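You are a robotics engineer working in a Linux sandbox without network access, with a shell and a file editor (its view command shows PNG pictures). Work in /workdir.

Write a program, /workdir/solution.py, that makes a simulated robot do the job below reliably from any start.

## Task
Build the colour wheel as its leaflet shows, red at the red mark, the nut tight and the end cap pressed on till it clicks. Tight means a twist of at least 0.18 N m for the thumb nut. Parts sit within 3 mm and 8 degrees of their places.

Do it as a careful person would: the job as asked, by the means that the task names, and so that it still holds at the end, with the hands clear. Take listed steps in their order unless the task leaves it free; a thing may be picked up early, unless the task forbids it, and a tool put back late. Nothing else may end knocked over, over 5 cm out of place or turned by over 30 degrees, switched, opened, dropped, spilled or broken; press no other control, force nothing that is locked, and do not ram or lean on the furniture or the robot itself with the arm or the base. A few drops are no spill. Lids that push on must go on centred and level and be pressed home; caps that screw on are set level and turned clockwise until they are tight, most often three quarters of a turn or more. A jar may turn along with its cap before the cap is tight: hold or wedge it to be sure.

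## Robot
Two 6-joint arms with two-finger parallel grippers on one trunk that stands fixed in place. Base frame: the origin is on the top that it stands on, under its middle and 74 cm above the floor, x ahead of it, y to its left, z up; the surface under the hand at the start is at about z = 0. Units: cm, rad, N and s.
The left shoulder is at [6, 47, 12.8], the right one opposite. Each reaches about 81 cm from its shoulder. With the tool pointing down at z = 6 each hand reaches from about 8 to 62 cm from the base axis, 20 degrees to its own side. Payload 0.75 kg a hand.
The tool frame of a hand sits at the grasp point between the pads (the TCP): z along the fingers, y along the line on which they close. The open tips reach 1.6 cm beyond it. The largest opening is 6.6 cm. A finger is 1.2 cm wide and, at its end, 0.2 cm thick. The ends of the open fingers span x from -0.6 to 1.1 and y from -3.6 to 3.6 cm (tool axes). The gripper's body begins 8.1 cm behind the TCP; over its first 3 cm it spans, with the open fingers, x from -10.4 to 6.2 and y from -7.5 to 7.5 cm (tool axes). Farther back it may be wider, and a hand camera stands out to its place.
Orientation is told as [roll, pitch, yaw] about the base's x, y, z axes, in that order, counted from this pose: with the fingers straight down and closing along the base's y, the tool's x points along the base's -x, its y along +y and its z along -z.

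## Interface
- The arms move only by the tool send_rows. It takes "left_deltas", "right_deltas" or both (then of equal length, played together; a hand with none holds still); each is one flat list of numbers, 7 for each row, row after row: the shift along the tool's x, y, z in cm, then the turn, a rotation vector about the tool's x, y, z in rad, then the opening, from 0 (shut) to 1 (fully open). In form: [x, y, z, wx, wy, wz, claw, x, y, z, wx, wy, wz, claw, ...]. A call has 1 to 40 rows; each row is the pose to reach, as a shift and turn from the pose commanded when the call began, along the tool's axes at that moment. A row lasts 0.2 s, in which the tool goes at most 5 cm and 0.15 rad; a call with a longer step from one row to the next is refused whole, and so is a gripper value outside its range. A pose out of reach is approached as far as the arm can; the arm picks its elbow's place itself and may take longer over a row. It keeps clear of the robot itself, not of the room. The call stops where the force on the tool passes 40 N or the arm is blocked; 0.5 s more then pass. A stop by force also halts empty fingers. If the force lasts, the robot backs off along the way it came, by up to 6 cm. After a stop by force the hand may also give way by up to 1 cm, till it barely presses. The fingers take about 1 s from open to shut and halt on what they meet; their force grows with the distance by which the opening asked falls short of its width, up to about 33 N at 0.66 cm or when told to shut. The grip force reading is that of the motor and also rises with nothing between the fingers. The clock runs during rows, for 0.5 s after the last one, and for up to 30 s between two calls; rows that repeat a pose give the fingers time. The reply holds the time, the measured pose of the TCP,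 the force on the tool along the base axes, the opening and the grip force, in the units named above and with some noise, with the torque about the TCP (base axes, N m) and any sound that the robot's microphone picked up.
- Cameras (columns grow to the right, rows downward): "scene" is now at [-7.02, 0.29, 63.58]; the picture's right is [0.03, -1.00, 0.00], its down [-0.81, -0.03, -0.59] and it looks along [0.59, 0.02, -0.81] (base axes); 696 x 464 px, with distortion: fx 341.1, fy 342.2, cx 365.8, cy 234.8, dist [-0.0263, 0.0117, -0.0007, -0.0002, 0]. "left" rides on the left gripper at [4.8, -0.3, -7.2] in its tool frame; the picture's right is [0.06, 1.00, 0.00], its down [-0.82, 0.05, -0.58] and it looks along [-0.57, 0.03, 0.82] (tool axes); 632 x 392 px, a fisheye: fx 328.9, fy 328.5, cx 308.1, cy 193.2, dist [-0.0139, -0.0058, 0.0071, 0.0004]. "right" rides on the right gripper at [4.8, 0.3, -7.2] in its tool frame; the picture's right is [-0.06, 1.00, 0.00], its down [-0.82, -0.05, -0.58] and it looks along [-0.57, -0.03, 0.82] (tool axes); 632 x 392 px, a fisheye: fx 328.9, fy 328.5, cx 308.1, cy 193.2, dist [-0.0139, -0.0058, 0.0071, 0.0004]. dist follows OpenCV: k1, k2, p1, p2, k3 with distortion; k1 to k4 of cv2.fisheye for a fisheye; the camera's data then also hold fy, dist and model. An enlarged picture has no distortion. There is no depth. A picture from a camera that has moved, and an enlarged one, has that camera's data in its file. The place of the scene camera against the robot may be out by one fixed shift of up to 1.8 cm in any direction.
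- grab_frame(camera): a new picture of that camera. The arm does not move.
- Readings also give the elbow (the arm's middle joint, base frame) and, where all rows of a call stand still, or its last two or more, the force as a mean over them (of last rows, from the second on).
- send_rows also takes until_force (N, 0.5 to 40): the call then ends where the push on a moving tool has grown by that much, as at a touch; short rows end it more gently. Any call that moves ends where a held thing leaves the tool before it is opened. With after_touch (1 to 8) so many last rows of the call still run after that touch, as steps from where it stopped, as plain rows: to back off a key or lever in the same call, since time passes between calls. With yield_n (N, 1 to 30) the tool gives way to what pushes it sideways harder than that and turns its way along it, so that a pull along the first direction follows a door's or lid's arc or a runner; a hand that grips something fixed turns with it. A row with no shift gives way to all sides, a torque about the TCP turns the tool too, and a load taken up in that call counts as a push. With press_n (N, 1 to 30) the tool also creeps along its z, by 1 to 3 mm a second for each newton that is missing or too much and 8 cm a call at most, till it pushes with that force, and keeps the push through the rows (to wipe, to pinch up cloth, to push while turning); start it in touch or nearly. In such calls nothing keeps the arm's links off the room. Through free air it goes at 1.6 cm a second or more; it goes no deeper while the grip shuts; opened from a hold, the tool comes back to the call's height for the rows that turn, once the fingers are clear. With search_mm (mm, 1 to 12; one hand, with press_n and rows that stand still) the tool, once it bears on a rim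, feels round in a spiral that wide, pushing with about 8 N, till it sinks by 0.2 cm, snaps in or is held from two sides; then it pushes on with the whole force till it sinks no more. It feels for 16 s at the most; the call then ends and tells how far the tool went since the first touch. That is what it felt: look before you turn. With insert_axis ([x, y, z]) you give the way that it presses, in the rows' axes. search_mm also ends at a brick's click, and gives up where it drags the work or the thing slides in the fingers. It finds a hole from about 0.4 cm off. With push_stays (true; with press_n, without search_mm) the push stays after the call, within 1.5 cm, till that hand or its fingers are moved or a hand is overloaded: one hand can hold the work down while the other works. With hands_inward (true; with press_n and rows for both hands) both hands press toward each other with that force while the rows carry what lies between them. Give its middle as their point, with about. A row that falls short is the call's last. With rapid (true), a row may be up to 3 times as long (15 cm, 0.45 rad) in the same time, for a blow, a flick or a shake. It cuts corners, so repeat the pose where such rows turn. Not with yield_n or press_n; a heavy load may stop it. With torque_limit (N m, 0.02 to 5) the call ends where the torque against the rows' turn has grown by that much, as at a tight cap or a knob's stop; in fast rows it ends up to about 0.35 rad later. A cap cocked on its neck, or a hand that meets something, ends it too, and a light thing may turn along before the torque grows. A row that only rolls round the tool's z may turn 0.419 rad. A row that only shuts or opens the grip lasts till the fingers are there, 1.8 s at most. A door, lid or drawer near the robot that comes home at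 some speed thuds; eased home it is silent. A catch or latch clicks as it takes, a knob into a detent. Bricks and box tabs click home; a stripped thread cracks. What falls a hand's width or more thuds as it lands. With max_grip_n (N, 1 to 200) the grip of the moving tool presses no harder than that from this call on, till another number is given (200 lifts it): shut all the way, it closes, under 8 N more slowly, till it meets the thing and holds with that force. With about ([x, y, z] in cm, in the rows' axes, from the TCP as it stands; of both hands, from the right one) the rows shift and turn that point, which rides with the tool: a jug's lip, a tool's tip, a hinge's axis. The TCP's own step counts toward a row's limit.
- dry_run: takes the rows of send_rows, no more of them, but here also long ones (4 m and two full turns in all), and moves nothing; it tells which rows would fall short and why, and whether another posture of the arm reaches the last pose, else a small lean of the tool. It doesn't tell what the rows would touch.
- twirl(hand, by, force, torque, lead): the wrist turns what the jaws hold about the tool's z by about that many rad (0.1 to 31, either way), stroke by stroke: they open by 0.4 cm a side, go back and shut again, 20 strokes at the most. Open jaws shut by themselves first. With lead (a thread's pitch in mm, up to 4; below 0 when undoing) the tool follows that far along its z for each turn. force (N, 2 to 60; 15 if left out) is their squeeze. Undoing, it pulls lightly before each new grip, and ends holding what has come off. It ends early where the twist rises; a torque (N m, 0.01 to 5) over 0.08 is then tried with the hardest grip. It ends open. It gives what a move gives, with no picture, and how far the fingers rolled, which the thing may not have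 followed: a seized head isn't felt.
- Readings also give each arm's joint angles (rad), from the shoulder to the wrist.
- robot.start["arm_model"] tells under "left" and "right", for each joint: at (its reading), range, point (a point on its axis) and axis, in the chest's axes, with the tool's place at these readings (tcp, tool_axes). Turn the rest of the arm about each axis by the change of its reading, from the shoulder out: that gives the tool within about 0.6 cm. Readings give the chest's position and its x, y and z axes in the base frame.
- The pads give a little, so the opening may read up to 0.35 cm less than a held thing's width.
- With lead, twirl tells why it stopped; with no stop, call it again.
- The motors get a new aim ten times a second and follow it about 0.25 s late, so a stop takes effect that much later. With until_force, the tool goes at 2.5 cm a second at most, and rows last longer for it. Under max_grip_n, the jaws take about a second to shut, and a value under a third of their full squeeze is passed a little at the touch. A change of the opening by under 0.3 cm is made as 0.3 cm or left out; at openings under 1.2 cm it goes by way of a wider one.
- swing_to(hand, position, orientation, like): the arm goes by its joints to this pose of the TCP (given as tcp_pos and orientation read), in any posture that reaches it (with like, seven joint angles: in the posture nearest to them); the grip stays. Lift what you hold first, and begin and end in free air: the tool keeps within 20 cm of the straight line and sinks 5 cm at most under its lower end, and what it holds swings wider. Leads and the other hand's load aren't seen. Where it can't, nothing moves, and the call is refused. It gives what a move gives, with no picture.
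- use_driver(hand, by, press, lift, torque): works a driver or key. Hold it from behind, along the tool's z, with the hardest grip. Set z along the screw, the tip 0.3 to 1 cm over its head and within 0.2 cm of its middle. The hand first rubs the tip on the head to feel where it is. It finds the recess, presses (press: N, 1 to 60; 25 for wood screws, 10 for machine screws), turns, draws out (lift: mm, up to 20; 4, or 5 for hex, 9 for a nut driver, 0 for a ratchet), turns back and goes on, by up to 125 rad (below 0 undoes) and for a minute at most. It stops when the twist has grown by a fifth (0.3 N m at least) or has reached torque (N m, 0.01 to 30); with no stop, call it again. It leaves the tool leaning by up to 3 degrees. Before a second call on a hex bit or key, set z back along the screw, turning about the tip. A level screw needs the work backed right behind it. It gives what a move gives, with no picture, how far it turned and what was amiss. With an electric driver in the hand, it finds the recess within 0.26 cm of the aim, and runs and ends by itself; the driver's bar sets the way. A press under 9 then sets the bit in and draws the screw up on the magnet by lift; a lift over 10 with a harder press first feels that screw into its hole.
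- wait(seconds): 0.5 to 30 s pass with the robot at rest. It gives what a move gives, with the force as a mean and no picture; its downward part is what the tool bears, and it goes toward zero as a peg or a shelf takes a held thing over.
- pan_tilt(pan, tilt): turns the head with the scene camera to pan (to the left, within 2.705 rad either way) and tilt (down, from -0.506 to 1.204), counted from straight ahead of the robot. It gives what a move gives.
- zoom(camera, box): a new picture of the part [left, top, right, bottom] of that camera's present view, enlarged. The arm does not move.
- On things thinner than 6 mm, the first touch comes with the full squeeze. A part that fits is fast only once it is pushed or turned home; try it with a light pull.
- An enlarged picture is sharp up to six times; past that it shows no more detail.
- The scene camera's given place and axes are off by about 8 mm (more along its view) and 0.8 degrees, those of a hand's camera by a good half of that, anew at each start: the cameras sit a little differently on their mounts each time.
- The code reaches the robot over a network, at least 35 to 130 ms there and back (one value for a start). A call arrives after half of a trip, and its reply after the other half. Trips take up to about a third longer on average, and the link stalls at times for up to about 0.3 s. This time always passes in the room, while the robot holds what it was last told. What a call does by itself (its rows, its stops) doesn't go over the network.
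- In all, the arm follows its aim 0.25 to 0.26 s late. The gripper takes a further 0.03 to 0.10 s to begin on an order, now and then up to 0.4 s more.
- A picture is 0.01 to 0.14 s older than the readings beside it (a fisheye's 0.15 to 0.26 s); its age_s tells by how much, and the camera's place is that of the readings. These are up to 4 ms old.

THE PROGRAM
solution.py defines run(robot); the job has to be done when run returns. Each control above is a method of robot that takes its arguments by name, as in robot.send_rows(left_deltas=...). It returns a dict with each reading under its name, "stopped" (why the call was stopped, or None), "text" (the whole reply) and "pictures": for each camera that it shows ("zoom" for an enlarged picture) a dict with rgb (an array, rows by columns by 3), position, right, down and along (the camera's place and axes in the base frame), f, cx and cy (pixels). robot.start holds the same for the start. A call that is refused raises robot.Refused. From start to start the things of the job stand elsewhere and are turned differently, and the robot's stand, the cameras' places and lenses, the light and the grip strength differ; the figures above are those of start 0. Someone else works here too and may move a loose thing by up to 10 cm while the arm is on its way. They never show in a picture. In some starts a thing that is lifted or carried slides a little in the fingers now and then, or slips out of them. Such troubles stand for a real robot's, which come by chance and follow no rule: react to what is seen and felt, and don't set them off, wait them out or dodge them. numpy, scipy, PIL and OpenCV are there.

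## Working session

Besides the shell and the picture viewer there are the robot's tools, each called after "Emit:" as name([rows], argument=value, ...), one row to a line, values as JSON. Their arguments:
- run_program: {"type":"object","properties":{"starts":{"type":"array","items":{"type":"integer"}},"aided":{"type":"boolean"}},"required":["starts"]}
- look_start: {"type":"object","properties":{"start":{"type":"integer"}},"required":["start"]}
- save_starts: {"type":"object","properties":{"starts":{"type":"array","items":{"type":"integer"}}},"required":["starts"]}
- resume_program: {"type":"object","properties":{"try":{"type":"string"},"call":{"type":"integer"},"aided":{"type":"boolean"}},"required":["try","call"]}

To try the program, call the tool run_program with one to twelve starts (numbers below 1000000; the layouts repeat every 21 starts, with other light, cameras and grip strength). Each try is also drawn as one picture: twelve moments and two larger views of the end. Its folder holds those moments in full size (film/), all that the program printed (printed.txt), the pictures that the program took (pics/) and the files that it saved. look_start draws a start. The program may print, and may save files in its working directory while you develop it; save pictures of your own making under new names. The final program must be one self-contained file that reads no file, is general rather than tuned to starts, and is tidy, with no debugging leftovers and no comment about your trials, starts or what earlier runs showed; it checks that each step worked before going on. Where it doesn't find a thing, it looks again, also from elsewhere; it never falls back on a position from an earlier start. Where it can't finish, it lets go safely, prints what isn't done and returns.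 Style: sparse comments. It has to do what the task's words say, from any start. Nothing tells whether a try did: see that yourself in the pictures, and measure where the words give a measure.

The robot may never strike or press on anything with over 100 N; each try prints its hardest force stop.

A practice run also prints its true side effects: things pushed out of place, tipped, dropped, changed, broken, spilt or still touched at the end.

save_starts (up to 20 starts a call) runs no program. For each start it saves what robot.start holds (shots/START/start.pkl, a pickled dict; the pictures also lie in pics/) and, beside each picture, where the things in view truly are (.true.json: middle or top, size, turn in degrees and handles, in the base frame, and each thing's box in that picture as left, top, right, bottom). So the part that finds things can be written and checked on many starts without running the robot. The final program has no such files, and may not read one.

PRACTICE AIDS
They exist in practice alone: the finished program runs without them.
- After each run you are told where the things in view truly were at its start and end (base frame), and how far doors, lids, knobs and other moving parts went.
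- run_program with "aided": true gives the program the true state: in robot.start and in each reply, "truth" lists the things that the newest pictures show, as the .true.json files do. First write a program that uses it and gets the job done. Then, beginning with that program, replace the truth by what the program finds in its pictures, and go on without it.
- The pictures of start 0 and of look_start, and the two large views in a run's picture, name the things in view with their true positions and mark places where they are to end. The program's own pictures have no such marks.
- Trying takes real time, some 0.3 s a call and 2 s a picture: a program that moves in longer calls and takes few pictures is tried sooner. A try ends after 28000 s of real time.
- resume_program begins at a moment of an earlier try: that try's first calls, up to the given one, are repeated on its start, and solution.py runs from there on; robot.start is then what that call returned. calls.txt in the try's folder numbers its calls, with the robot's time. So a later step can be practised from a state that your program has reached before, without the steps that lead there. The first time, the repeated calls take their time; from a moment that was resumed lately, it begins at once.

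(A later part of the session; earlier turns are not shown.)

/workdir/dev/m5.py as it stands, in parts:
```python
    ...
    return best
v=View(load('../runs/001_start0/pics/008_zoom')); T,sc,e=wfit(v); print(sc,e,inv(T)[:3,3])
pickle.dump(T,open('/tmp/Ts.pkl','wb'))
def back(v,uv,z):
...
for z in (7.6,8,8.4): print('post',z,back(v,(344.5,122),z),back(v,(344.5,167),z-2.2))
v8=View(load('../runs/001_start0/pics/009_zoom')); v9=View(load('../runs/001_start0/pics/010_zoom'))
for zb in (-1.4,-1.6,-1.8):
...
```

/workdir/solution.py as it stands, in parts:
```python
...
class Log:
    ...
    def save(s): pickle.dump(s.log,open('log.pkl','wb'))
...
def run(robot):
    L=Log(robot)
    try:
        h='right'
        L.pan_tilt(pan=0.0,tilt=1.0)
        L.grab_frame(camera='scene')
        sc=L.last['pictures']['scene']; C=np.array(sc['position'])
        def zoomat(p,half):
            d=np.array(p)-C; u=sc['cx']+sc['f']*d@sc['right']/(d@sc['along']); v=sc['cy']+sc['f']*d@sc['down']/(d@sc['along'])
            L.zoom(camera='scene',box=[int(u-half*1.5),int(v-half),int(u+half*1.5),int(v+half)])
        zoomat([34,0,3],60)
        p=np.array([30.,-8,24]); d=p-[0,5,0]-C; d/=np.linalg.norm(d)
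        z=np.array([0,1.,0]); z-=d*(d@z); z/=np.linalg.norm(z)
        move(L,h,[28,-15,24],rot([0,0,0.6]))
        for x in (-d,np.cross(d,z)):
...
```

```bash
cd /workdir/dev
mkdir -p src; cat > src/a_geom.py <<'EOF'
"""Builds the colour wheel. Lengths are in cm, angles in rad.

The working frame is the wheel's: origin at the foot of the post, x toward the red mark, z up.
"""
import itertools

import cv2
import numpy as np
from numpy.linalg import inv, norm
from scipy.ndimage import gaussian_filter1d, maximum_filter1d
from scipy.optimize import least_squares
from scipy.spatial.transform import Rotation

PI = np.pi
BOARD, TABLE = -1.8, -2.7
RIM, POST_TOP, POST_RADIUS, PEG_TOP = 10.72, 8.3, 0.4, 1.0
TIP = 1.6
FULL_OPEN = 6.6
DOWN = np.diag([-1.0, 1.0, -1.0, 1.0])


class Trouble(Exception):
    """A step did not work out."""


# ---------------------------------------------------------------- geometry

def pose(x=0.0, y=0.0, z=0.0, rx=0.0, ry=0.0, rz=0.0):
    T = np.eye(4)
    T[:3, :3] = cv2.Rodrigues(np.array([rx, ry, rz], float))[0]
    T[:3, 3] = x, y, z
    return T


def unpose(T):
    return np.r_[T[:3, 3], Rotation.from_matrix(T[:3, :3]).as_rotvec()]


def frame(axes, origin):
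    T = np.eye(4)
    T[:3, :3] = Rotation.from_matrix(np.array(axes, float).T).as_matrix()
    T[:3, 3] = origin
    return T


def apply(T, points):
    return np.asarray(points) @ T[:3, :3].T + T[:3, 3]


def polar(r, angle, z=0.0):
    r, angle, z = np.broadcast_arrays(r, angle, z)
    return np.stack([r * np.cos(angle), r * np.sin(angle), z], -1).astype(float)


def yaw_of(T):
    return np.arctan2(T[1, 0] - T[0, 1], T[0, 0] + T[1, 1])


def tilt_of(T):
    return np.arccos(np.clip(T[2, 2], -1, 1))


def wrap(angle):
    return (angle + PI) % (2 * PI) - PI


def raised(T, height):
    return pose(z=height) @ T


def at_height(T, z):
    return raised(T, z - T[2, 3])


def line(a, b, spacing):
    count = max(2, round(norm(np.subtract(b, a)) / spacing))
    return np.linspace(a, b, count + 1)[:-1]


def arc(radius, start, end, spacing):
    count = max(12, round(abs(end - start) * radius / spacing))
    return polar(radius, np.linspace(start, end, count + 1)[:-1])


EOF
cat > src/b_shapes.py <<'EOF'
# ---------------------------------------------------------------- shapes

STEP, LINE, DOUBLE_LINE = 0, 1, 2


def edges(points, tangents, kind=STEP, level=0.0, weight=1.0):
    """Rows of x, y, z, tangent, kind, the level above which things hide the edge, and weight."""
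    rows = np.empty((len(points), 9))
    rows[:, :3], rows[:, 3:6], rows[:, 6:] = points, tangents, (kind, level, weight)
    return rows


def ring(radius, count, centre=(0, 0, 0), **more):
    angle = np.arange(count) * 2 * PI / count
    return edges(polar(radius, angle) + centre, polar(1, angle + PI / 2), **more)


def moved(T, rows):
    return np.c_[apply(T, rows[:, :3]), rows[:, 3:6] @ T[:3, :3].T, rows[:, 6:]]


class Shape:
    """An outline with round holes, extruded from z = foot to z = height and gripped across y."""

    def __init__(self, outline, height, width, holes=(), bore=0.0, foot=0.0, spin=0.0):
        self.outline, self.height, self.width, self.foot = outline, height, width, foot
        self.holes = np.array([(x, y, height) for x, y in holes]).reshape(-1, 3)
        self.bore, self.spin = bore, spin
        self.size = norm(outline, axis=1).max()

    def edges(self, view, T, level=1.0, weight=1.0):
        """The edges that a camera sees when the shape lies at T in its frame."""
        eye = inv(T)[:3, 3]
        chord = np.roll(self.outline, -1, 0) - self.outline
        along = chord / norm(chord, axis=1, keepdims=True)
        middle = self.outline + chord / 2
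        facing = ((eye - middle) * np.cross(along, (0, 0, 1))).sum(1) > 0
        top, foot = middle + (0, 0, self.height), middle + (0, 0, self.foot)
        uv, normal = view.normals(T, top, along)
        apart = abs(((view.project(apply(T, foot)) - uv) * normal).sum(1)) > 5
        rows = [edges(top, along, STEP, level, weight)[~facing | apart],
                edges(foot, along, STEP, level - 0.5, weight)[facing]]
        convex = np.cross(np.roll(along, 1, 0), along)[:, 2] > 0
        for corner in self.outline[convex & (facing != np.roll(facing, 1))]:
            side = line((0, 0, self.foot), (0, 0, self.height), 0.25)[1:]
            rows.append(edges(corner + side, (0, 0, 1), STEP, level, weight))
        rows += [ring(self.bore, 16, hole, level=level, weight=weight) for hole in self.holes]
        return np.vstack(rows)


def sector(inner, outer, half, height, hole, gap):
    """A block of a ring; its y axis points away from the wheel's middle."""
    a, b = half - gap / outer, half - gap / inner
    outline = np.vstack([arc(outer, -a, a, 0.25), line(polar(outer, a), polar(inner, b), 0.25),
                         arc(inner, b, -b, 0.25), line(polar(inner, -b), polar(outer, -a), 0.25)])
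    radius = (inner + outer) / 2
    shape = Shape(apply(pose(y=-radius, rz=PI / 2), outline), height, outer - inner,
                  [(side * hole[1], hole[0] - radius) for side in (-1, 1)], 0.34, spin=2 * PI)
    shape.radius = radius
    return shape


def disc(radius, height, bore=0.0, foot=0.0):
    outline = polar(radius, np.arange(48) * 2 * PI / 48)
    return Shape(outline, height, 2 * radius, [(0, 0)] if bore else [], bore, foot)


def needle(half, shoulder, width, height, bore):
    corners = [(half, 0, 0), (shoulder, width / 2, 0), (-shoulder, width / 2, 0)]
    corners = np.vstack([corners, np.negative(corners)])
    outline = np.vstack([line(a, b, 0.3) for a, b in zip(corners, np.roll(corners, -1, 0))])
    return Shape(outline, height, width, [(0, 0)], bore, spin=PI)


COLOUR_BLOCK = sector(5.4, 9.3, PI / 8, 1.5, (7.3, 1.6), 0.03)
SHADE_BLOCK = sector(2.2, 5.25, PI / 4, 2.7, (3.5, 1.4), 0.03)
HUB = disc(1.7, 3.8, 0.44)
POINTER = needle(7.8, 5.8, 1.8, 0.8, 0.44)
COLLAR = disc(1.05, 0.8, 0.44)
NUT = disc(1.5, 1.4, 0.42, foot=0.4)
CAP = disc(0.75, 1.3)
POST = disc(POST_RADIUS, POST_TOP - 0.1)


def wheel_print():
    rows = [ring(2.19, 24, kind=LINE), ring(5.32, 60, kind=DOUBLE_LINE), ring(9.3, 100, kind=LINE), ring(RIM, 100)]
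    for count, inner, outer in ((8, 5.7, 9.1), (4, 2.5, 5.1)):
        for angle in (np.arange(count) + 0.5) * 2 * PI / count:
            rows.append(edges(line(polar(inner, angle), polar(outer, angle), 0.3), polar(1, angle), LINE))
    for angle in (-MARK, MARK):
        rows.append(edges(line(polar(9.6, angle), polar(10.6, angle), 0.15), polar(1, angle)))
    return np.vstack(rows)


def finger_hull(side, width):
    section = [(0.6, -0.02, 0.22, TIP), (2.45, 0.15, 2.3, -3.7), (2.9, 0.2, 2.6, -5.6)]
    rings = [[(sx * x, side * (width / 2 + y), z) for sx in (-1, 1) for y in (near, far)]
             for x, near, far, z in section]
    return np.vstack([np.linspace(a, b, 12) for a, b in zip(rings, rings[1:])])


MARK = np.radians(21.0)
PRINT = wheel_print()


EOF
cat > src/c_view.py <<'EOF'
# ---------------------------------------------------------------- pictures

HIDDEN = 250.0


class View:
    """A picture with its lens, and a map of what covers what."""

    def __init__(self, picture):
        self.image = picture["rgb"].astype(np.float32)
        self.size = np.array(self.image.shape[1::-1])
        self.f = np.array([picture["f"], picture.get("fy", picture["f"])])
        self.centre = np.array([picture["cx"], picture["cy"]])
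        self.model, self.k = picture.get("model"), picture.get("dist")
        self.stated = frame([picture["right"], picture["down"], picture["along"]], picture["position"])
        self.levels = np.zeros(self.image.shape[:2], np.float32)

    def project(self, points):
        xy, z, k = points[..., :2], points[..., 2:], self.k
        if self.model == "fisheye":
            r = norm(xy, axis=-1, keepdims=True) + 1e-9
            t = np.minimum(np.arctan2(r, z), 1.5)
            xy = xy / r * t * np.polyval([k[3], k[2], k[1], k[0], 1], t * t)
        else:
            xy = np.clip(xy / np.maximum(z, 0.1), -20, 20)
            if self.model:
                r2 = np.minimum((xy * xy).sum(-1, keepdims=True), 3)
                p = np.array([k[3], k[2]])
                xy = xy * (np.polyval([k[4], k[1], k[0], 1], r2) + 2 * (xy @ p)[..., None]) + r2 * p
        return xy * self.f + self.centre

    def normals(self, T, points, tangents):
        uv = self.project(apply(T, points))
        along = self.project(apply(T, points + 0.01 * tangents)) - uv
        return uv, along[:, ::-1] * (1, -1) / (norm(along, axis=1, keepdims=True) + 1e-12)

    def sample(self, uv):
        return cv2.remap(self.image, uv.astype(np.float32), None, cv2.INTER_LINEAR, borderMode=cv2.BORDER_REPLICATE)

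    @staticmethod
    def level_at(levels, uv):
        return cv2.remap(levels, uv.astype(np.float32), None, cv2.INTER_NEAREST, borderValue=HIDDEN)

    def paint(self, levels, points, level, margin=0):
        corners = np.rint(self.project(points) * 8).astype(np.int32)
        cv2.fillPoly(levels, [corners], level, shift=3)
        if margin:
            cv2.polylines(levels, [corners], True, level, 2 * margin, shift=3)

    def cover(self, shape, T, level, levels=None, margin=0):
        levels = self.levels if levels is None else levels
        for z in np.linspace(shape.foot, shape.height, int(4 + 20 * shape.height / shape.size ** 1.5)):
            self.paint(levels, apply(T, shape.outline + (0, 0, z)), level - 0.5, margin)
        self.paint(levels, apply(T, shape.outline + (0, 0, shape.height)), level)

    def cover_fingers(self, tool, width):
        for side in (-1, 1):
            hull = self.project(apply(tool, finger_hull(side, width)))
            for a, b in zip(hull, hull[1:]):
                corners = cv2.convexHull(np.rint(np.vstack([a, b])).astype(np.int32))
                cv2.fillPoly(self.levels, [corners], HIDDEN)
                cv2.polylines(self.levels, [corners], True, HIDDEN, int(self.f[0] / 70))

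    def top_view(self, T, centre, half, z, scale):
        """The plane at height z around centre, x along the rows and y along the columns."""
        x, y = (np.arange(-h, h + 1e-6, scale) + c for c, h in zip(centre, half))
        grid = np.stack(np.broadcast_arrays(x[:, None], y[None], z), -1)
        uv = self.project(apply(T, grid))
        return grid, self.sample(uv), self.level_at(self.levels, uv) == 0

    def responses(self, T, rows, span, levels):
        """How much each edge shows at each half pixel across it."""
        uv, normal = self.normals(T, rows[:, :3], rows[:, 3:6])
        across = uv[:, None] + np.arange(-span - 4, span + 4.1, 0.5)[:, None] * normal[:, None]
        along = normal[:, None, ::-1] * (1, -1)
        strip = sum(self.sample(across + k * along) for k in (-1, 0, 1))
        strip /= strip.mean((1, 2), keepdims=True) + 60

        def at(k):
            return strip[:, 8 + k:strip.shape[1] - 8 + k]

        def dip(half, inner):
            floor = sum(at(k) for k in range(-inner, inner + 1)) / (2 * inner + 1)
            return 2 * (np.minimum(at(half), at(-half)) - floor).min(-1)

        kind = rows[:, 6:7]
        response = np.where(kind == STEP, norm(at(2) - at(-2), axis=-1), np.where(kind == LINE, dip(6, 1), dip(8, 4)))
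        hidden = self.level_at(levels, across) > rows[:, 7:8]
        hidden = maximum_filter1d(hidden, 7, axis=1)[:, 8:-8]
        return uv, normal, np.where(hidden, 0, np.maximum(response, 0)), ~hidden[:, 2 * span]

    def jacobian(self, T, rows, uv, normal):
        shifted = [self.project(apply(T @ pose(*e), rows[:, :3])) for e in np.eye(6) * 1e-4]
        return ((np.array(shifted) - uv) * normal).sum(-1).T / 1e-4

    def fit(self, T, model, sigma, spans, prior=None, faint=0.05):
        """Refines the pose T of a model in the camera's frame; sigma tells how sure the prior is.

        Wide spans are searched at random, narrow ones by least squares. Returns the pose,
        the share of the visible edges that were found, and their number.
        """
        prior = T if prior is None else prior
        sure = np.diag(1 / np.square(sigma))
        random = np.random.default_rng(0)
        for span in spans:
            rows, levels = model(T)
            uv, normal, response, visible = self.responses(T, rows, span, levels)
            if visible.sum() < 10:
                return T, 0.0, 0
            J = self.jacobian(T, rows, uv, normal)
            away = unpose(inv(prior) @ T)
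            step = np.zeros(6)
            if span > 6:
                score = np.clip(response / (4 * faint), 0, 1) * rows[:, 8:9]
                spread = np.linalg.cholesky(inv(J[visible].T @ J[visible] * 9 / span ** 2 / visible.sum() + sure))
                for scale in (0.7, 0.45, 0.3, 0.18, 0.1):
                    blur = max(1.0, span * scale * 0.3)
                    soft = gaussian_filter1d(maximum_filter1d(score, int(2 * blur) | 1, axis=1), blur, axis=1)
                    tries = step + random.normal(size=(600, 6)) @ spread.T * scale
                    column = np.clip(np.rint((tries @ J.T + span) * 2).astype(int), 0, 4 * span)
                    total = soft[np.arange(len(J)), column].sum(1) - 0.5 * (np.square(tries + away) @ sure).sum(1)
                    step = tries[np.argsort(-total)[:6]].mean(0)
            else:
                offsets = np.arange(-span, span + 0.1, 0.5)
                peaks = np.where(response[:, 1:-1] >= np.maximum(response[:, 2:], response[:, :-2]), response[:, 1:-1], 0)
                j = 1 + np.argmax(peaks * np.exp(-0.5 * (offsets[1:-1] / span) ** 2), 1)
                i = np.arange(len(J))
                a, b, c = response[i, j - 1], response[i, j], response[i, j + 1]
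                found = offsets[j] + np.clip(0.25 * (a - c) / np.minimum(a - 2 * b + c, -1e-6), -0.3, 0.3)
                strength = np.clip((peaks[i, j - 1] - faint) / (2 * faint), 0, 1) * visible * (np.minimum(a, c) > 0)
                for _ in range(6):
                    w = rows[:, 8] * strength / (1 + ((found - J @ step) * 5 / span) ** 2)
                    step = np.linalg.solve(J.T @ (J * w[:, None]) + sure, J.T @ (w * found) - sure @ away)
            T = T @ pose(*step)
        good = ((strength > 0) & (abs(found - J @ step) < 1.0)).sum()
        return T, good / visible.sum(), good

    def fit_shape(self, shape, T, sigma, spans, prior=None, faint=0.05):
        def model(T):
            levels = np.zeros_like(self.levels)
            self.paint(levels, apply(T, shape.outline + (0, 0, shape.height)), 1.0)
            levels = cv2.erode(levels, np.ones((5, 5), np.uint8))
            return shape.edges(self, T), np.maximum(levels, self.levels)
        return self.fit(T, model, sigma, spans, prior, faint)

    def fit_wheel(self, T, placed, sigma, spans, prior=None):
        def model(T):
            levels, rows = np.zeros_like(self.levels), [PRINT]
            for shape, seat in sorted(placed, key=lambda item: item[0].height + item[1][2, 3]):
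                level = 10 * (shape.height + seat[2, 3])
                self.cover(shape, T @ seat, level, levels)
                if len(shape.holes) == 2:
                    rows.append(moved(seat, shape.edges(self, T @ seat, level, 0.3)[::2]))
            self.cover(POST, T, 10 * POST_TOP, levels)
            return np.vstack(rows), np.maximum(levels, self.levels)
        return self.fit(T, model, sigma, spans, prior)


EOF
cat > lib.py <<'EOF'
import os,glob,json,pickle,sys
from PIL import Image
_d=os.path.dirname(os.path.abspath(__file__))
exec(compile(''.join(open(f).read() for f in sorted(glob.glob(_d+'/src/*.py'))),'sol','exec'))
np.set_printoptions(suppress=True,precision=3,linewidth=170)
def load(path):
    d=json.load(open(path+'.json')); d['rgb']=np.array(Image.open(path+'.png').convert('RGB')); return d
def draw(v,items,s=2,mask=True):
    im=v.image.copy()
    if mask: im[v.levels>=HIDDEN,2]+=50
    im=cv2.resize(np.clip(im,0,255).astype(np.uint8),None,fx=s,fy=s,interpolation=cv2.INTER_CUBIC)
    for T,P in items:
        for u in v.project(apply(T,P[:,:3])):
            cv2.circle(im,tuple(np.rint(((u+.5)*s-.5)*8).astype(int).tolist()),6,(0,255,0),-1,cv2.LINE_AA,3)
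    return im
def grid(ims,cols,out='/tmp/a.png'):
    H=max(i.shape[0] for i in ims); W=max(i.shape[1] for i in ims); rows=-(-len(ims)//cols)
    o=np.zeros((rows*H,cols*W,3),np.uint8)
    for k,i in enumerate(ims): o[k//cols*H:k//cols*H+i.shape[0],k%cols*W:k%cols*W+i.shape[1]]=i
    Image.fromarray(o).save(out)
EOF
cat > m6.py <<'EOF'
from lib import *
import lib
v=View(load('../runs/001_start0/pics/008_zoom')); T=pickle.load(open('/tmp/Ts.pkl','rb')); T[:3,3]*=9.3/9.42
T,f,n=v.fit_wheel(T,[],[5,5,5,.1,.1,.1],(4,3,2,2)); print(f,n,inv(T)[:3,3])
v8=View(load('../runs/001_start0/pics/009_zoom')); v9=View(load('../runs/001_start0/pics/010_zoom'))
def back(v,uv,z):
    C=inv(T); d=C[:3,:3]@np.r_[(np.array(uv)-v.centre)/v.f,1]; return C[:3,3]+d*(z-C[2,3])/d[2]
def measure(v,X,make,p0,free,sig=(1,1,1,1e-3,1e-3,1)):
    # joint fit of pose and dimensions
    p=np.array(p0,float)
    X,f,n=v.fit_shape(make(*p),X,sig,(20,10,5,3))
    for it in range(4):
        sh=make(*p); rows=sh.edges(v,X); uv,nr,resp,vis=v.responses(X,rows,3,v.levels)
        j=np.clip(resp.argmax(1),1,11); i=np.arange(len(j)); a,b,c=resp[i,j-1],resp[i,j],resp[i,j+1]
        off=-3+j*.5+np.clip(0.25*(a-c)/np.minimum(a-2*b+c,-1e-6),-.3,.3); w0=np.clip((b-.04)/.1,0,1)
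        J=[v.jacobian(X,rows,uv,nr)]
        for k in free:
            q=p.copy(); q[k]+=1e-5; r2=make(*q).edges(v,X); J.append((((v.project(apply(X,r2[:,:3]))-uv)*nr).sum(1)/1e-5)[:,None])
        J=np.hstack(J); x=np.zeros(J.shape[1]); S=np.diag(np.r_[1/np.square(sig),[1]*len(free)])
        for _ in range(6):
            w=w0/(1+((off-J@x)/.5)**2); x=np.linalg.solve(J.T@(J*w[:,None])+S,J.T@(w*off))
        X=X@pose(*x[:6]); p[free]+=x[6:]
    return X,p,np.median(abs(off-J@x))
def mk(half):
    def f(i,o,h,hx,hy,g,b):
        s=sector(i,o,half,h,(hx,hy),g); s.bore=b; return s
    return f
mc,ms=mk(PI/8),mk(PI/4)
sig=(1,1,1e-3,1e-3,1e-3,1); items={v8:[],v9:[]}
for name,vv,uv,yaw,make,p0,free in [('green',v8,(297,334),-90,mc,[5.4,9.3,1.5,7.3,1.6,.03,.34],[0,1,3,4,5,6]),('pink',v8,(85,96),-9+180,mc,[5.4,9.3,1.5,7.3,1.6,.03,.34],[0,1,3,4,5,6]),
  ('white',v8,(333,203),-96,ms,[2.2,5.25,2.7,3.5,1.4,.03,.34],[0,1,3,4,5,6]),('brown',v9,(344,266),-84,ms,[2.2,5.25,2.7,3.5,1.4,.03,.34],[0,1,3,4,5,6]),
  ('hub',v8,(535,66),0,disc,[1.7,3.8,.44,0],[0,2]),('collar',v9,(180,180),0,disc,[1.05,.8,.44,0],[0,2]),('nut',v9,(388.5,114),0,disc,[1.5,1.4,.42,.4],[0,2,3]),('cap',v8,(352,91),0,disc,[.75,1.3,0,0],[0,1])]:
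    h=make(*p0).height; c=back(vv,uv,BOARD+h)
    if name=='pink': yaw=-9
    X,p,e=measure(vv,T@pose(c[0],c[1],BOARD,rz=np.radians(yaw)),make,p0,free,sig); print(name,p,round(e,2),unpose(inv(T)@X)); items[vv].append((X,make(*p).edges(vv,X)))
pg=[]
for k in range(8):
    for s in (-1,1): pg+=[moved(pose(rz=k*PI/4),ring(.3,12,(7.3,s*1.6,0))),moved(pose(rz=k*PI/4),ring(.17,8,(7.3,s*1.6,1.)))]
for k in range(4):
    for s in (-1,1): pg+=[moved(pose(rz=k*PI/2),ring(.3,12,(3.5,s*1.4,0))),moved(pose(rz=k*PI/2),ring(.17,8,(3.5,s*1.4,1.)))]
grid([draw(v8,items[v8],1),draw(v9,items[v9],1),draw(v,[(T,PRINT),(T,np.vstack(pg))],3)[140:600,700:1396]],2)
pickle.dump(T,open('/tmp/Ts2.pkl','wb'))
EOF
python3 m6.py
```

```text
0.9737470167064439 408 [-41.31   -0.802  60.798]
green [5.582 9.519 1.5   7.38  1.599 0.121 0.346] 0.16 [ 4.269 22.706 -1.8    0.001 -0.    -1.574]
pink [5.443 9.352 1.5   7.226 1.598 0.057 0.342] 0.13 [16.667 34.493 -1.8    0.001 -0.    -0.165]
white [2.17  5.243 2.7   3.434 1.4   0.033 0.342] 0.11 [ 9.982 21.995 -1.8    0.001 -0.001 -1.676]
brown [2.209 5.283 2.7   3.474 1.399 0.069 0.343] 0.13 [  9.187 -17.613  -1.8     0.     -0.002  -1.471]
hub [1.751 3.8   0.45  0.   ] 0.12 [16.501 14.494 -1.8   -0.     0.    -0.571]
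collar [1.104 0.8   0.452 0.   ] 0.09 [ 14.597 -12.611  -1.8    -0.      0.     -0.577]
nut [1.507 1.4   0.428 0.498] 0.12 [ 17.499 -20.516  -1.8     0.      0.     -0.628]
cap [0.752 1.191 0.    0.   ] 0.05 [17.499 23.    -1.8   -0.    -0.     0.138]
```

View /tmp/a.png

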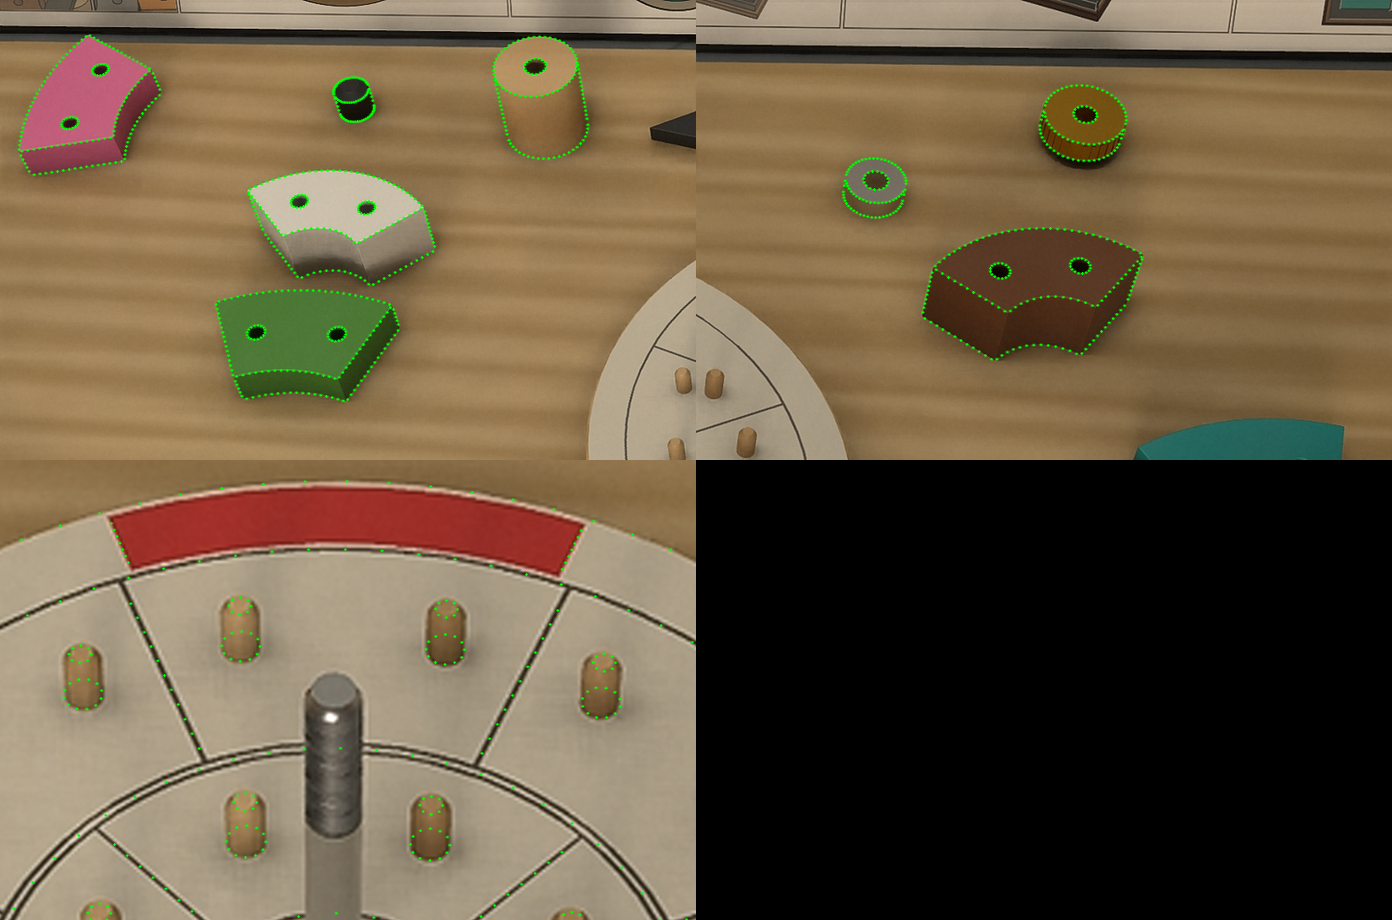

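```bash
cd /workdir/dev; sed -n '/^def measure/,/^mc,ms/p' m6.py > meas.txt; cat > m7.py <<'EOF'
from lib import *
exec(open('meas.txt').read())
ims=[]
# pegs: joint fit of peg positions using their side silhouettes
acc={0:[],1:[]}
for f in ('003_start0/pics/004_zoom','003_start0/pics/011_zoom','003_start0/pics/014_zoom','003_start0/pics/025_zoom','006_start0/pics/038_zoom'):
    v=View(load('../runs/'+f)); best=None
    v.levels[cv2.dilate((v.image.max(2)<45).astype(np.uint8)*1,np.ones((3,3)))>0]=0
    for dx,dy in itertools.product((-1,0,1),(-1,0,1)):
        r=v.fit_wheel(inv(v.stated)@pose(32.6+dx*.7,.3+dy*.7,2.3),[],[1,1,1,.05,.05,.05],(40,20,10,5,3,2))
        if best is None or r[2]>best[2]: best=r
    T=best[0]; print(f,best[1:]); it=[]
    for ring_,n,c in ((0,8,(7.3,1.6)),(1,4,(3.5,1.4))):
        for k in range(n):
            for s in (-1,1):
                X0=T@pose(rz=k*2*PI/n)@pose(c[0],s*c[1]); sh=disc(.3,.8)
                def model(X):
                    r=sh.edges(v,X); return r[(r[:,2]<.79)],v.levels
                X,fr,g=v.fit(X0,model,[.3,.3,1e-4,1e-4,1e-4,1e-4],(4,3,2))
                if fr>.85: d=unpose(inv(X0)@X); acc[ring_].append((d[0],d[1]*s)); it.append((X,model(X)[0]))
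    ims.append(draw(v,it,1))
for k in acc: print(k,len(acc[k]),np.median(acc[k],0),np.std(acc[k],0))
sig=(1,1,1,.1,.1,.3); out=[]
for f,xy,yaw,make,p0 in [('003_start0/pics/031_zoom',(33.5,-23.7),-82,mc,[5.45,9.35,1.5,7.25,1.6,.05,.345]),('003_start0/pics/028_zoom',(33.5,-23.7),-82,mc,[5.45,9.35,1.5,7.25,1.6,.05,.345]),('006_start0/pics/034_zoom',(36.3,23),-90,mc,[5.45,9.35,1.5,7.25,1.6,.05,.345]),('003_start0/pics/035_zoom',(41.1,-17.3),-84,ms,[2.2,5.27,2.7,3.46,1.4,.05,.345]),('003_start0/pics/038_zoom',(41.1,-17.3),-84,ms,[2.2,5.27,2.7,3.46,1.4,.05,.345])]:
    v=View(load('../runs/'+f)); best=None
    for dx,dy in itertools.product((-1,0,1),(-1,0,1)):
        r=v.fit_shape(make(*p0),inv(v.stated)@pose(xy[0]+dx*.7+.3,xy[1]+dy*.7,.5,rz=np.radians(yaw)),[1,1,.5,.03,.03,.05],(40,20,10,5,3,2))
        if best is None or r[2]>best[2]: best=r
    X,p,e=measure(v,best[0],make,p0,[0,1,3,5,6],sig); print(f,best[1:],p,round(e,2),p[1]-p[0],p[1]-p[3],unpose(v.stated@X)); out.append(draw(v,[(X,make(*p).edges(v,X))],1))
grid([ims[4],out[0],out[2],out[4]],2)
EOF
python3 m7.py
```

```text
003_start0/pics/004_zoom (np.float64(0.8313609467455622), np.int64(281))
003_start0/pics/011_zoom (np.float64(0.7601246105919003), np.int64(244))
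003_start0/pics/014_zoom (np.float64(0.8619854721549637), np.int64(356))
003_start0/pics/025_zoom (np.float64(0.7548209366391184), np.int64(274))
006_start0/pics/038_zoom (np.float64(0.6883720930232559), np.int64(148))
0 58 [-0.043  0.001] [0.013 0.008]
1 34 [-0.017  0.001] [0.017 0.008]
003_start0/pics/031_zoom (np.float64(0.9477124183006536), np.int64(145)) [5.449 9.355 1.5   7.206 1.6   0.05  0.344] 0.11 3.9059360119548003 2.149113074463168 [ 34.4   -23.933   0.294  -0.01    0.006  -1.439]
003_start0/pics/028_zoom (np.float64(0.9934640522875817), np.int64(152)) [5.706 9.574 1.5   7.482 1.6   0.156 0.336] 0.12 3.868002507870294 2.0914929101695003 [ 34.314 -23.969   0.307   0.022  -0.014  -1.433]
006_start0/pics/034_zoom (np.float64(0.8562091503267973), np.int64(131)) [5.695 9.556 1.5   7.476 1.6   0.135 0.337] 0.27 3.861096296318329 2.0792995529748692 [36.253 22.924  1.223 -0.009  0.002 -1.545]
003_start0/pics/035_zoom (np.float64(0.8775510204081632), np.int64(129)) [2.209 5.257 2.7   3.453 1.4   0.079 0.34 ] 0.25 3.0482708282584934 1.8045888067733067 [ 42.067 -17.481   0.446   0.003   0.012  -1.467]
003_start0/pics/038_zoom (np.float64(0.9111111111111111), np.int64(123)) [2.265 5.319 2.7   3.505 1.4   0.094 0.35 ] 0.19 3.0543359077981185 1.8141236303837567 [ 42.076 -17.512   0.446  -0.007   0.004  -1.472]
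```

View /tmp/a.png

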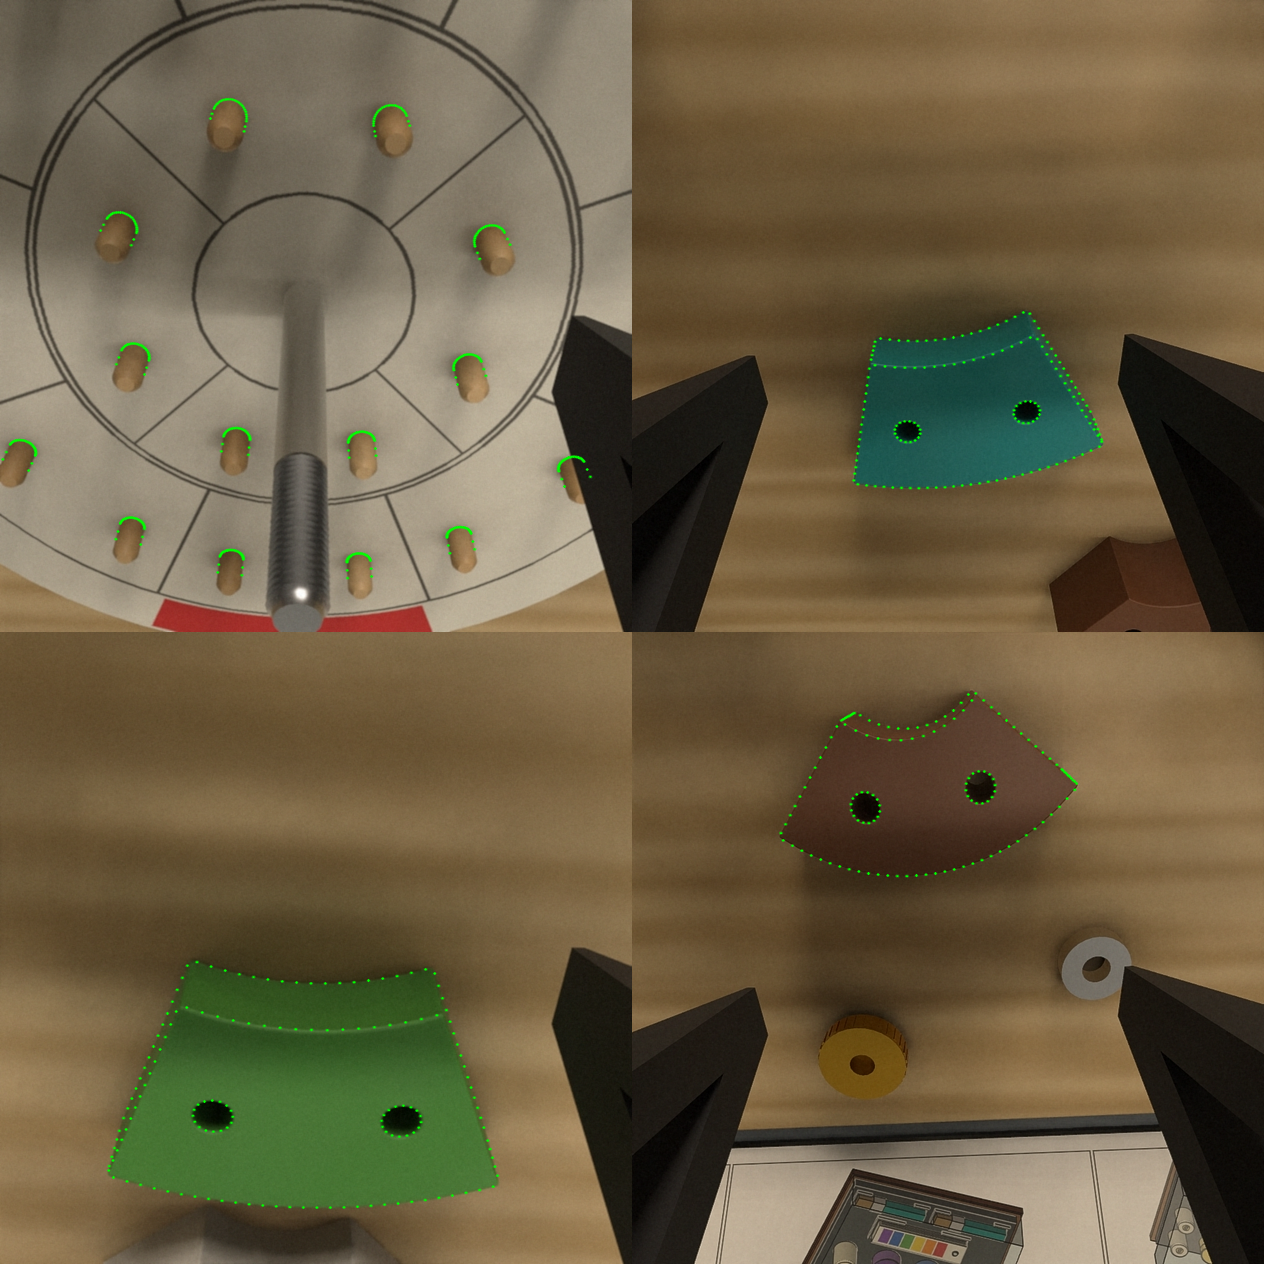

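```bash
cd /workdir/dev; python3 - <<'EOF'
import re
p='src/b_shapes.py'; s=open(p).read()
s=s.replace("sector(5.4, 9.3, PI / 8, 1.5, (7.3, 1.6), 0.03)","sector(5.5, 9.39, PI / 8, 1.5, (7.265, 1.6), 0.07)")
s=s.replace("sector(2.2, 5.25, PI / 4, 2.7, (3.5, 1.4), 0.03)","sector(2.23, 5.29, PI / 4, 2.7, (3.48, 1.4), 0.07)")
s=s.replace("disc(1.7, 3.8, 0.44)","disc(1.75, 3.8, 0.45)").replace("disc(1.05, 0.8, 0.44)","disc(1.1, 0.8, 0.45)").replace("disc(1.5, 1.4, 0.42, foot=0.4)","disc(1.5, 1.4, 0.425, foot=0.5)").replace("disc(0.75, 1.3)","disc(0.75, 1.2)").replace("0.8, 0.44)","0.8, 0.45)")
open(p,'w').write(s)
EOF
cat > src/d_find.py <<'EOF'
# ---------------------------------------------------------------- finding things

def find_wheel(view, guess, reach):
    """The pose of the bare wheel in the camera's frame, sought within reach of a guess."""
    scale = 0.25
    grid, top, seen = view.top_view(guess, (0, 0), (reach + 14, reach + 14), 0, scale)
    pale = np.log(top[..., 2] + 10)
    pale[~seen] = pale[seen].mean()
    r = np.hypot(*np.mgrid[-52:53, -52:53]) * scale
    template = np.where(r < RIM, 1.0, np.where(r < 13, -2.0, 0.0)).astype(np.float32)
    score = cv2.matchTemplate(pale, template - template.mean(), cv2.TM_CCOEFF_NORMED)
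    i, j = np.unravel_index(score.argmax(), score.shape)
    centred = guess @ pose(*grid[i + 52, j + 52])
    angles = np.arange(180) * PI / 90
    rim = view.sample(view.project(apply(centred, polar(np.linspace(9.2, 11, 7)[:, None], angles))))
    red = np.clip(np.log((rim[..., 0] + 5) / (rim[..., 1] + 5)) - 0.55, 0, 0.4).sum(0)
    turn = np.angle((red * np.exp(1j * angles)).sum())
    fits = [view.fit_wheel(centred @ pose(rz=a), [], (1, 1, 1, 0.05, 0.05, 0.08), (30, 15, 8, 4, 3, 2))
            for a in (turn, wrap(8 * turn) / -8 + turn)]
    return max(fits, key=lambda fit: fit[2])


EOF
cat > m8.py <<'EOF'
from lib import *
import collections
C=collections.defaultdict(list); out={}
for s in range(20):
    d=pickle.load(open(f'../shots/{s}/start.pkl','rb')); v=View(d['pictures']['scene'])
    G=inv(v.stated)@pose(33,0,2.7); T,f,n=find_wheel(v,G,15); out[s]=T
    print(s,unpose(v.stated@T),round(f,2),n)
    white=np.median(v.sample(v.project(apply(T,polar(np.array([[6.3],[8.5],[10]]),np.arange(60)*PI/30)))).reshape(-1,3),0)
    C['wheel'].append(white)
    C['board'].append(np.median(v.sample(v.project(apply(T,polar(np.array([[14],[15]]),np.radians([60,70,80,90,100,-60,-70,-80,-90,-100]),-1.8)))).reshape(-1,3),0))
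    C['table'].append(np.median(v.sample(v.project(apply(T,polar(np.array([[19],[22]]),np.radians(np.arange(140,221,10)),-2.7)))).reshape(-1,3),0))
    for t in json.load(open(f'../shots/{s}/pics/000_scene.true.json'))['things']:
        W=pose(32.2,.3 if s in (0,4,9,13) else -4.7,2.7)
        X=T@inv(W)@pose(*t['centre'][:2],t['centre'][2]+t['size'][2]/2,rz=np.radians(t['yaw']))
        n=t['name'].split(); n=n[0] if 'block' in n else n[-1]
        P=np.array([[[0,0,0],[0,.8,0],[0,-.5,0],[.5,.5,0],[-.5,.5,0]]]) if 'block' in t['name'] else np.array([[[x,0,0] for x in (-4,-3,-2,2,3,4)]]) if n=='pointer' else polar(t['size'][0]*.35,np.arange(8)[None]*PI/4)
        c=np.median(v.sample(v.project(apply(X,P)))[0],0); C[n].append(np.log((c+8)/(white+8)))
pickle.dump(out,open('/tmp/scene_T.pkl','wb'))
print(np.array(C['wheel']).astype(int).tolist())
for n in ('board','table'): C[n]=np.log((np.array(C[n])+8)/(np.array(C['wheel'])+8))
for n,l in C.items():
    if n=='wheel': continue
    l=np.array(l); f=np.c_[l.mean(1),l[:,0]-l[:,1],l[:,2]-l[:,1]]
    print(n.ljust(8),np.median(f,0).round(2),np.percentile(f,10,axis=0).round(2),np.percentile(f,90,axis=0).round(2))
EOF
time python3 m8.py
```

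```text
0 [34.48   0.551  3.114 -0.011 -0.005  0.004] 0.83 345
1 [33.833 -3.602  3.551  0.    -0.02   0.012] 0.74 308
2 [32.923 -3.447  4.231  0.001 -0.003  0.   ] 0.81 338
3 [32.25  -3.913  2.552 -0.001 -0.003  0.007] 0.82 342
4 [33.477  1.095  2.626 -0.003 -0.004  0.007] 0.74 306
5 [31.864 -5.476  4.088 -0.     0.005 -0.002] 0.81 339
6 [33.221 -5.194  4.234 -0.    -0.008 -0.005] 0.81 340
7 [32.46  -5.08   2.84  -0.002  0.005  0.003] 0.84 351
8 [31.522 -5.113  3.483  0.006 -0.005 -0.014] 0.81 337
9 [32.642  1.005  3.486  0.008 -0.011  0.006] 0.83 346
10 [31.586 -4.24   5.061 -0.004 -0.013  0.003] 0.86 358
11 [30.428 -6.569  2.589 -0.011  0.004 -0.003] 0.74 308
12 [33.039 -4.975  3.178 -0.004 -0.006  0.   ] 0.82 344
13 [34.318  0.87   3.271  0.002 -0.021  0.002] 0.81 339
14 [31.632 -5.111  3.323  0.009 -0.015  0.008] 0.86 361
15 [31.427 -4.011  3.673  0.004  0.002  0.008] 0.83 348
16 [32.358 -3.99   2.125  0.002 -0.004 -0.004] 0.78 327
17 [32.782 -3.203  3.095  0.008 -0.004  0.001] 0.7 291
18 [31.896 -2.753  4.225  0.002 -0.009  0.013] 0.77 321
19 [31.669 -5.651  2.467 -0.014 -0.005 -0.004] 0.73 304
[[186, 171, 145], [229, 214, 184], [220, 207, 170], [186, 173, 157], [204, 188, 164], [193, 176, 151], [205, 195, 167], [156, 150, 134], [216, 204, 179], [209, 198, 171], [197, 185, 167], [196, 182, 161], [201, 192, 170], [203, 185, 161], [211, 201, 173], [191, 178, 155], [186, 168, 153], [165, 158, 145], [190, 180, 154], [186, 174, 152]]
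board    [-0.24  0.13 -0.21] [-0.29  0.12 -0.23] [-0.22  0.14 -0.2 ]
table    [-0.34 -0.05  0.09] [-0.41 -0.06  0.08] [-0.31 -0.03  0.11]
red      [-0.69  0.86  0.04] [-0.81  0.72  0.02] [-0.51  0.92  0.05]
orange   [-0.74  0.53 -0.87] [-0.83  0.51 -0.91] [-0.65  0.54 -0.81]
yellow   [-0.2   0.1  -0.85] [-0.33  0.07 -0.98] [-0.15  0.12 -0.71]
green    [-0.52 -0.46 -0.54] [-0.63 -0.48 -0.58] [-0.43 -0.45 -0.5 ]
teal     [-0.67 -0.96  0.07] [-0.77 -0.98  0.07] [-0.6  -0.92  0.09]
blue     [-0.47 -0.31  0.58] [-0.57 -0.38  0.54] [-0.34 -0.26  0.63]
purple   [-0.72  0.39  0.8 ] [-0.82  0.34  0.72] [-0.52  0.42  0.83]
pink     [-0.03  0.52  0.37] [-0.15  0.46  0.36] [0.01 0.56 0.38]
white    [ 0.22 -0.03  0.07] [ 0.15 -0.06  0.05] [ 0.29 -0.02  0.1 ]
grey     [-0.49 -0.04  0.07] [-0.54 -0.05  0.06] [-0.43 -0.03  0.09]
black    [-1.01 -0.01  0.08] [-1.16 -0.03  0.06] [-0.89  0.01  0.09]
brown    [-0.86  0.31 -0.21] [-0.96  0.3  -0.24] [-0.8   0.33 -0.2 ]
hub      [-0.06  0.11 -0.19] [-0.19  0.07 -0.2 ] [ 0.02  0.12 -0.15]
pointer  [-1.08 -0.02  0.06] [-1.16 -0.03  0.05] [-1.03 -0.    0.07]
collar   [-0.36  0.01  0.01] [-0.48 -0.01 -0.01] [-0.17  0.03  0.04]
nut      [-0.82  0.21 -0.9 ] [-0.99  0.2  -0.98] [-0.71  0.24 -0.84]
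real	0m15.939s
user	0m25.555s
sys	0m0.635s
```

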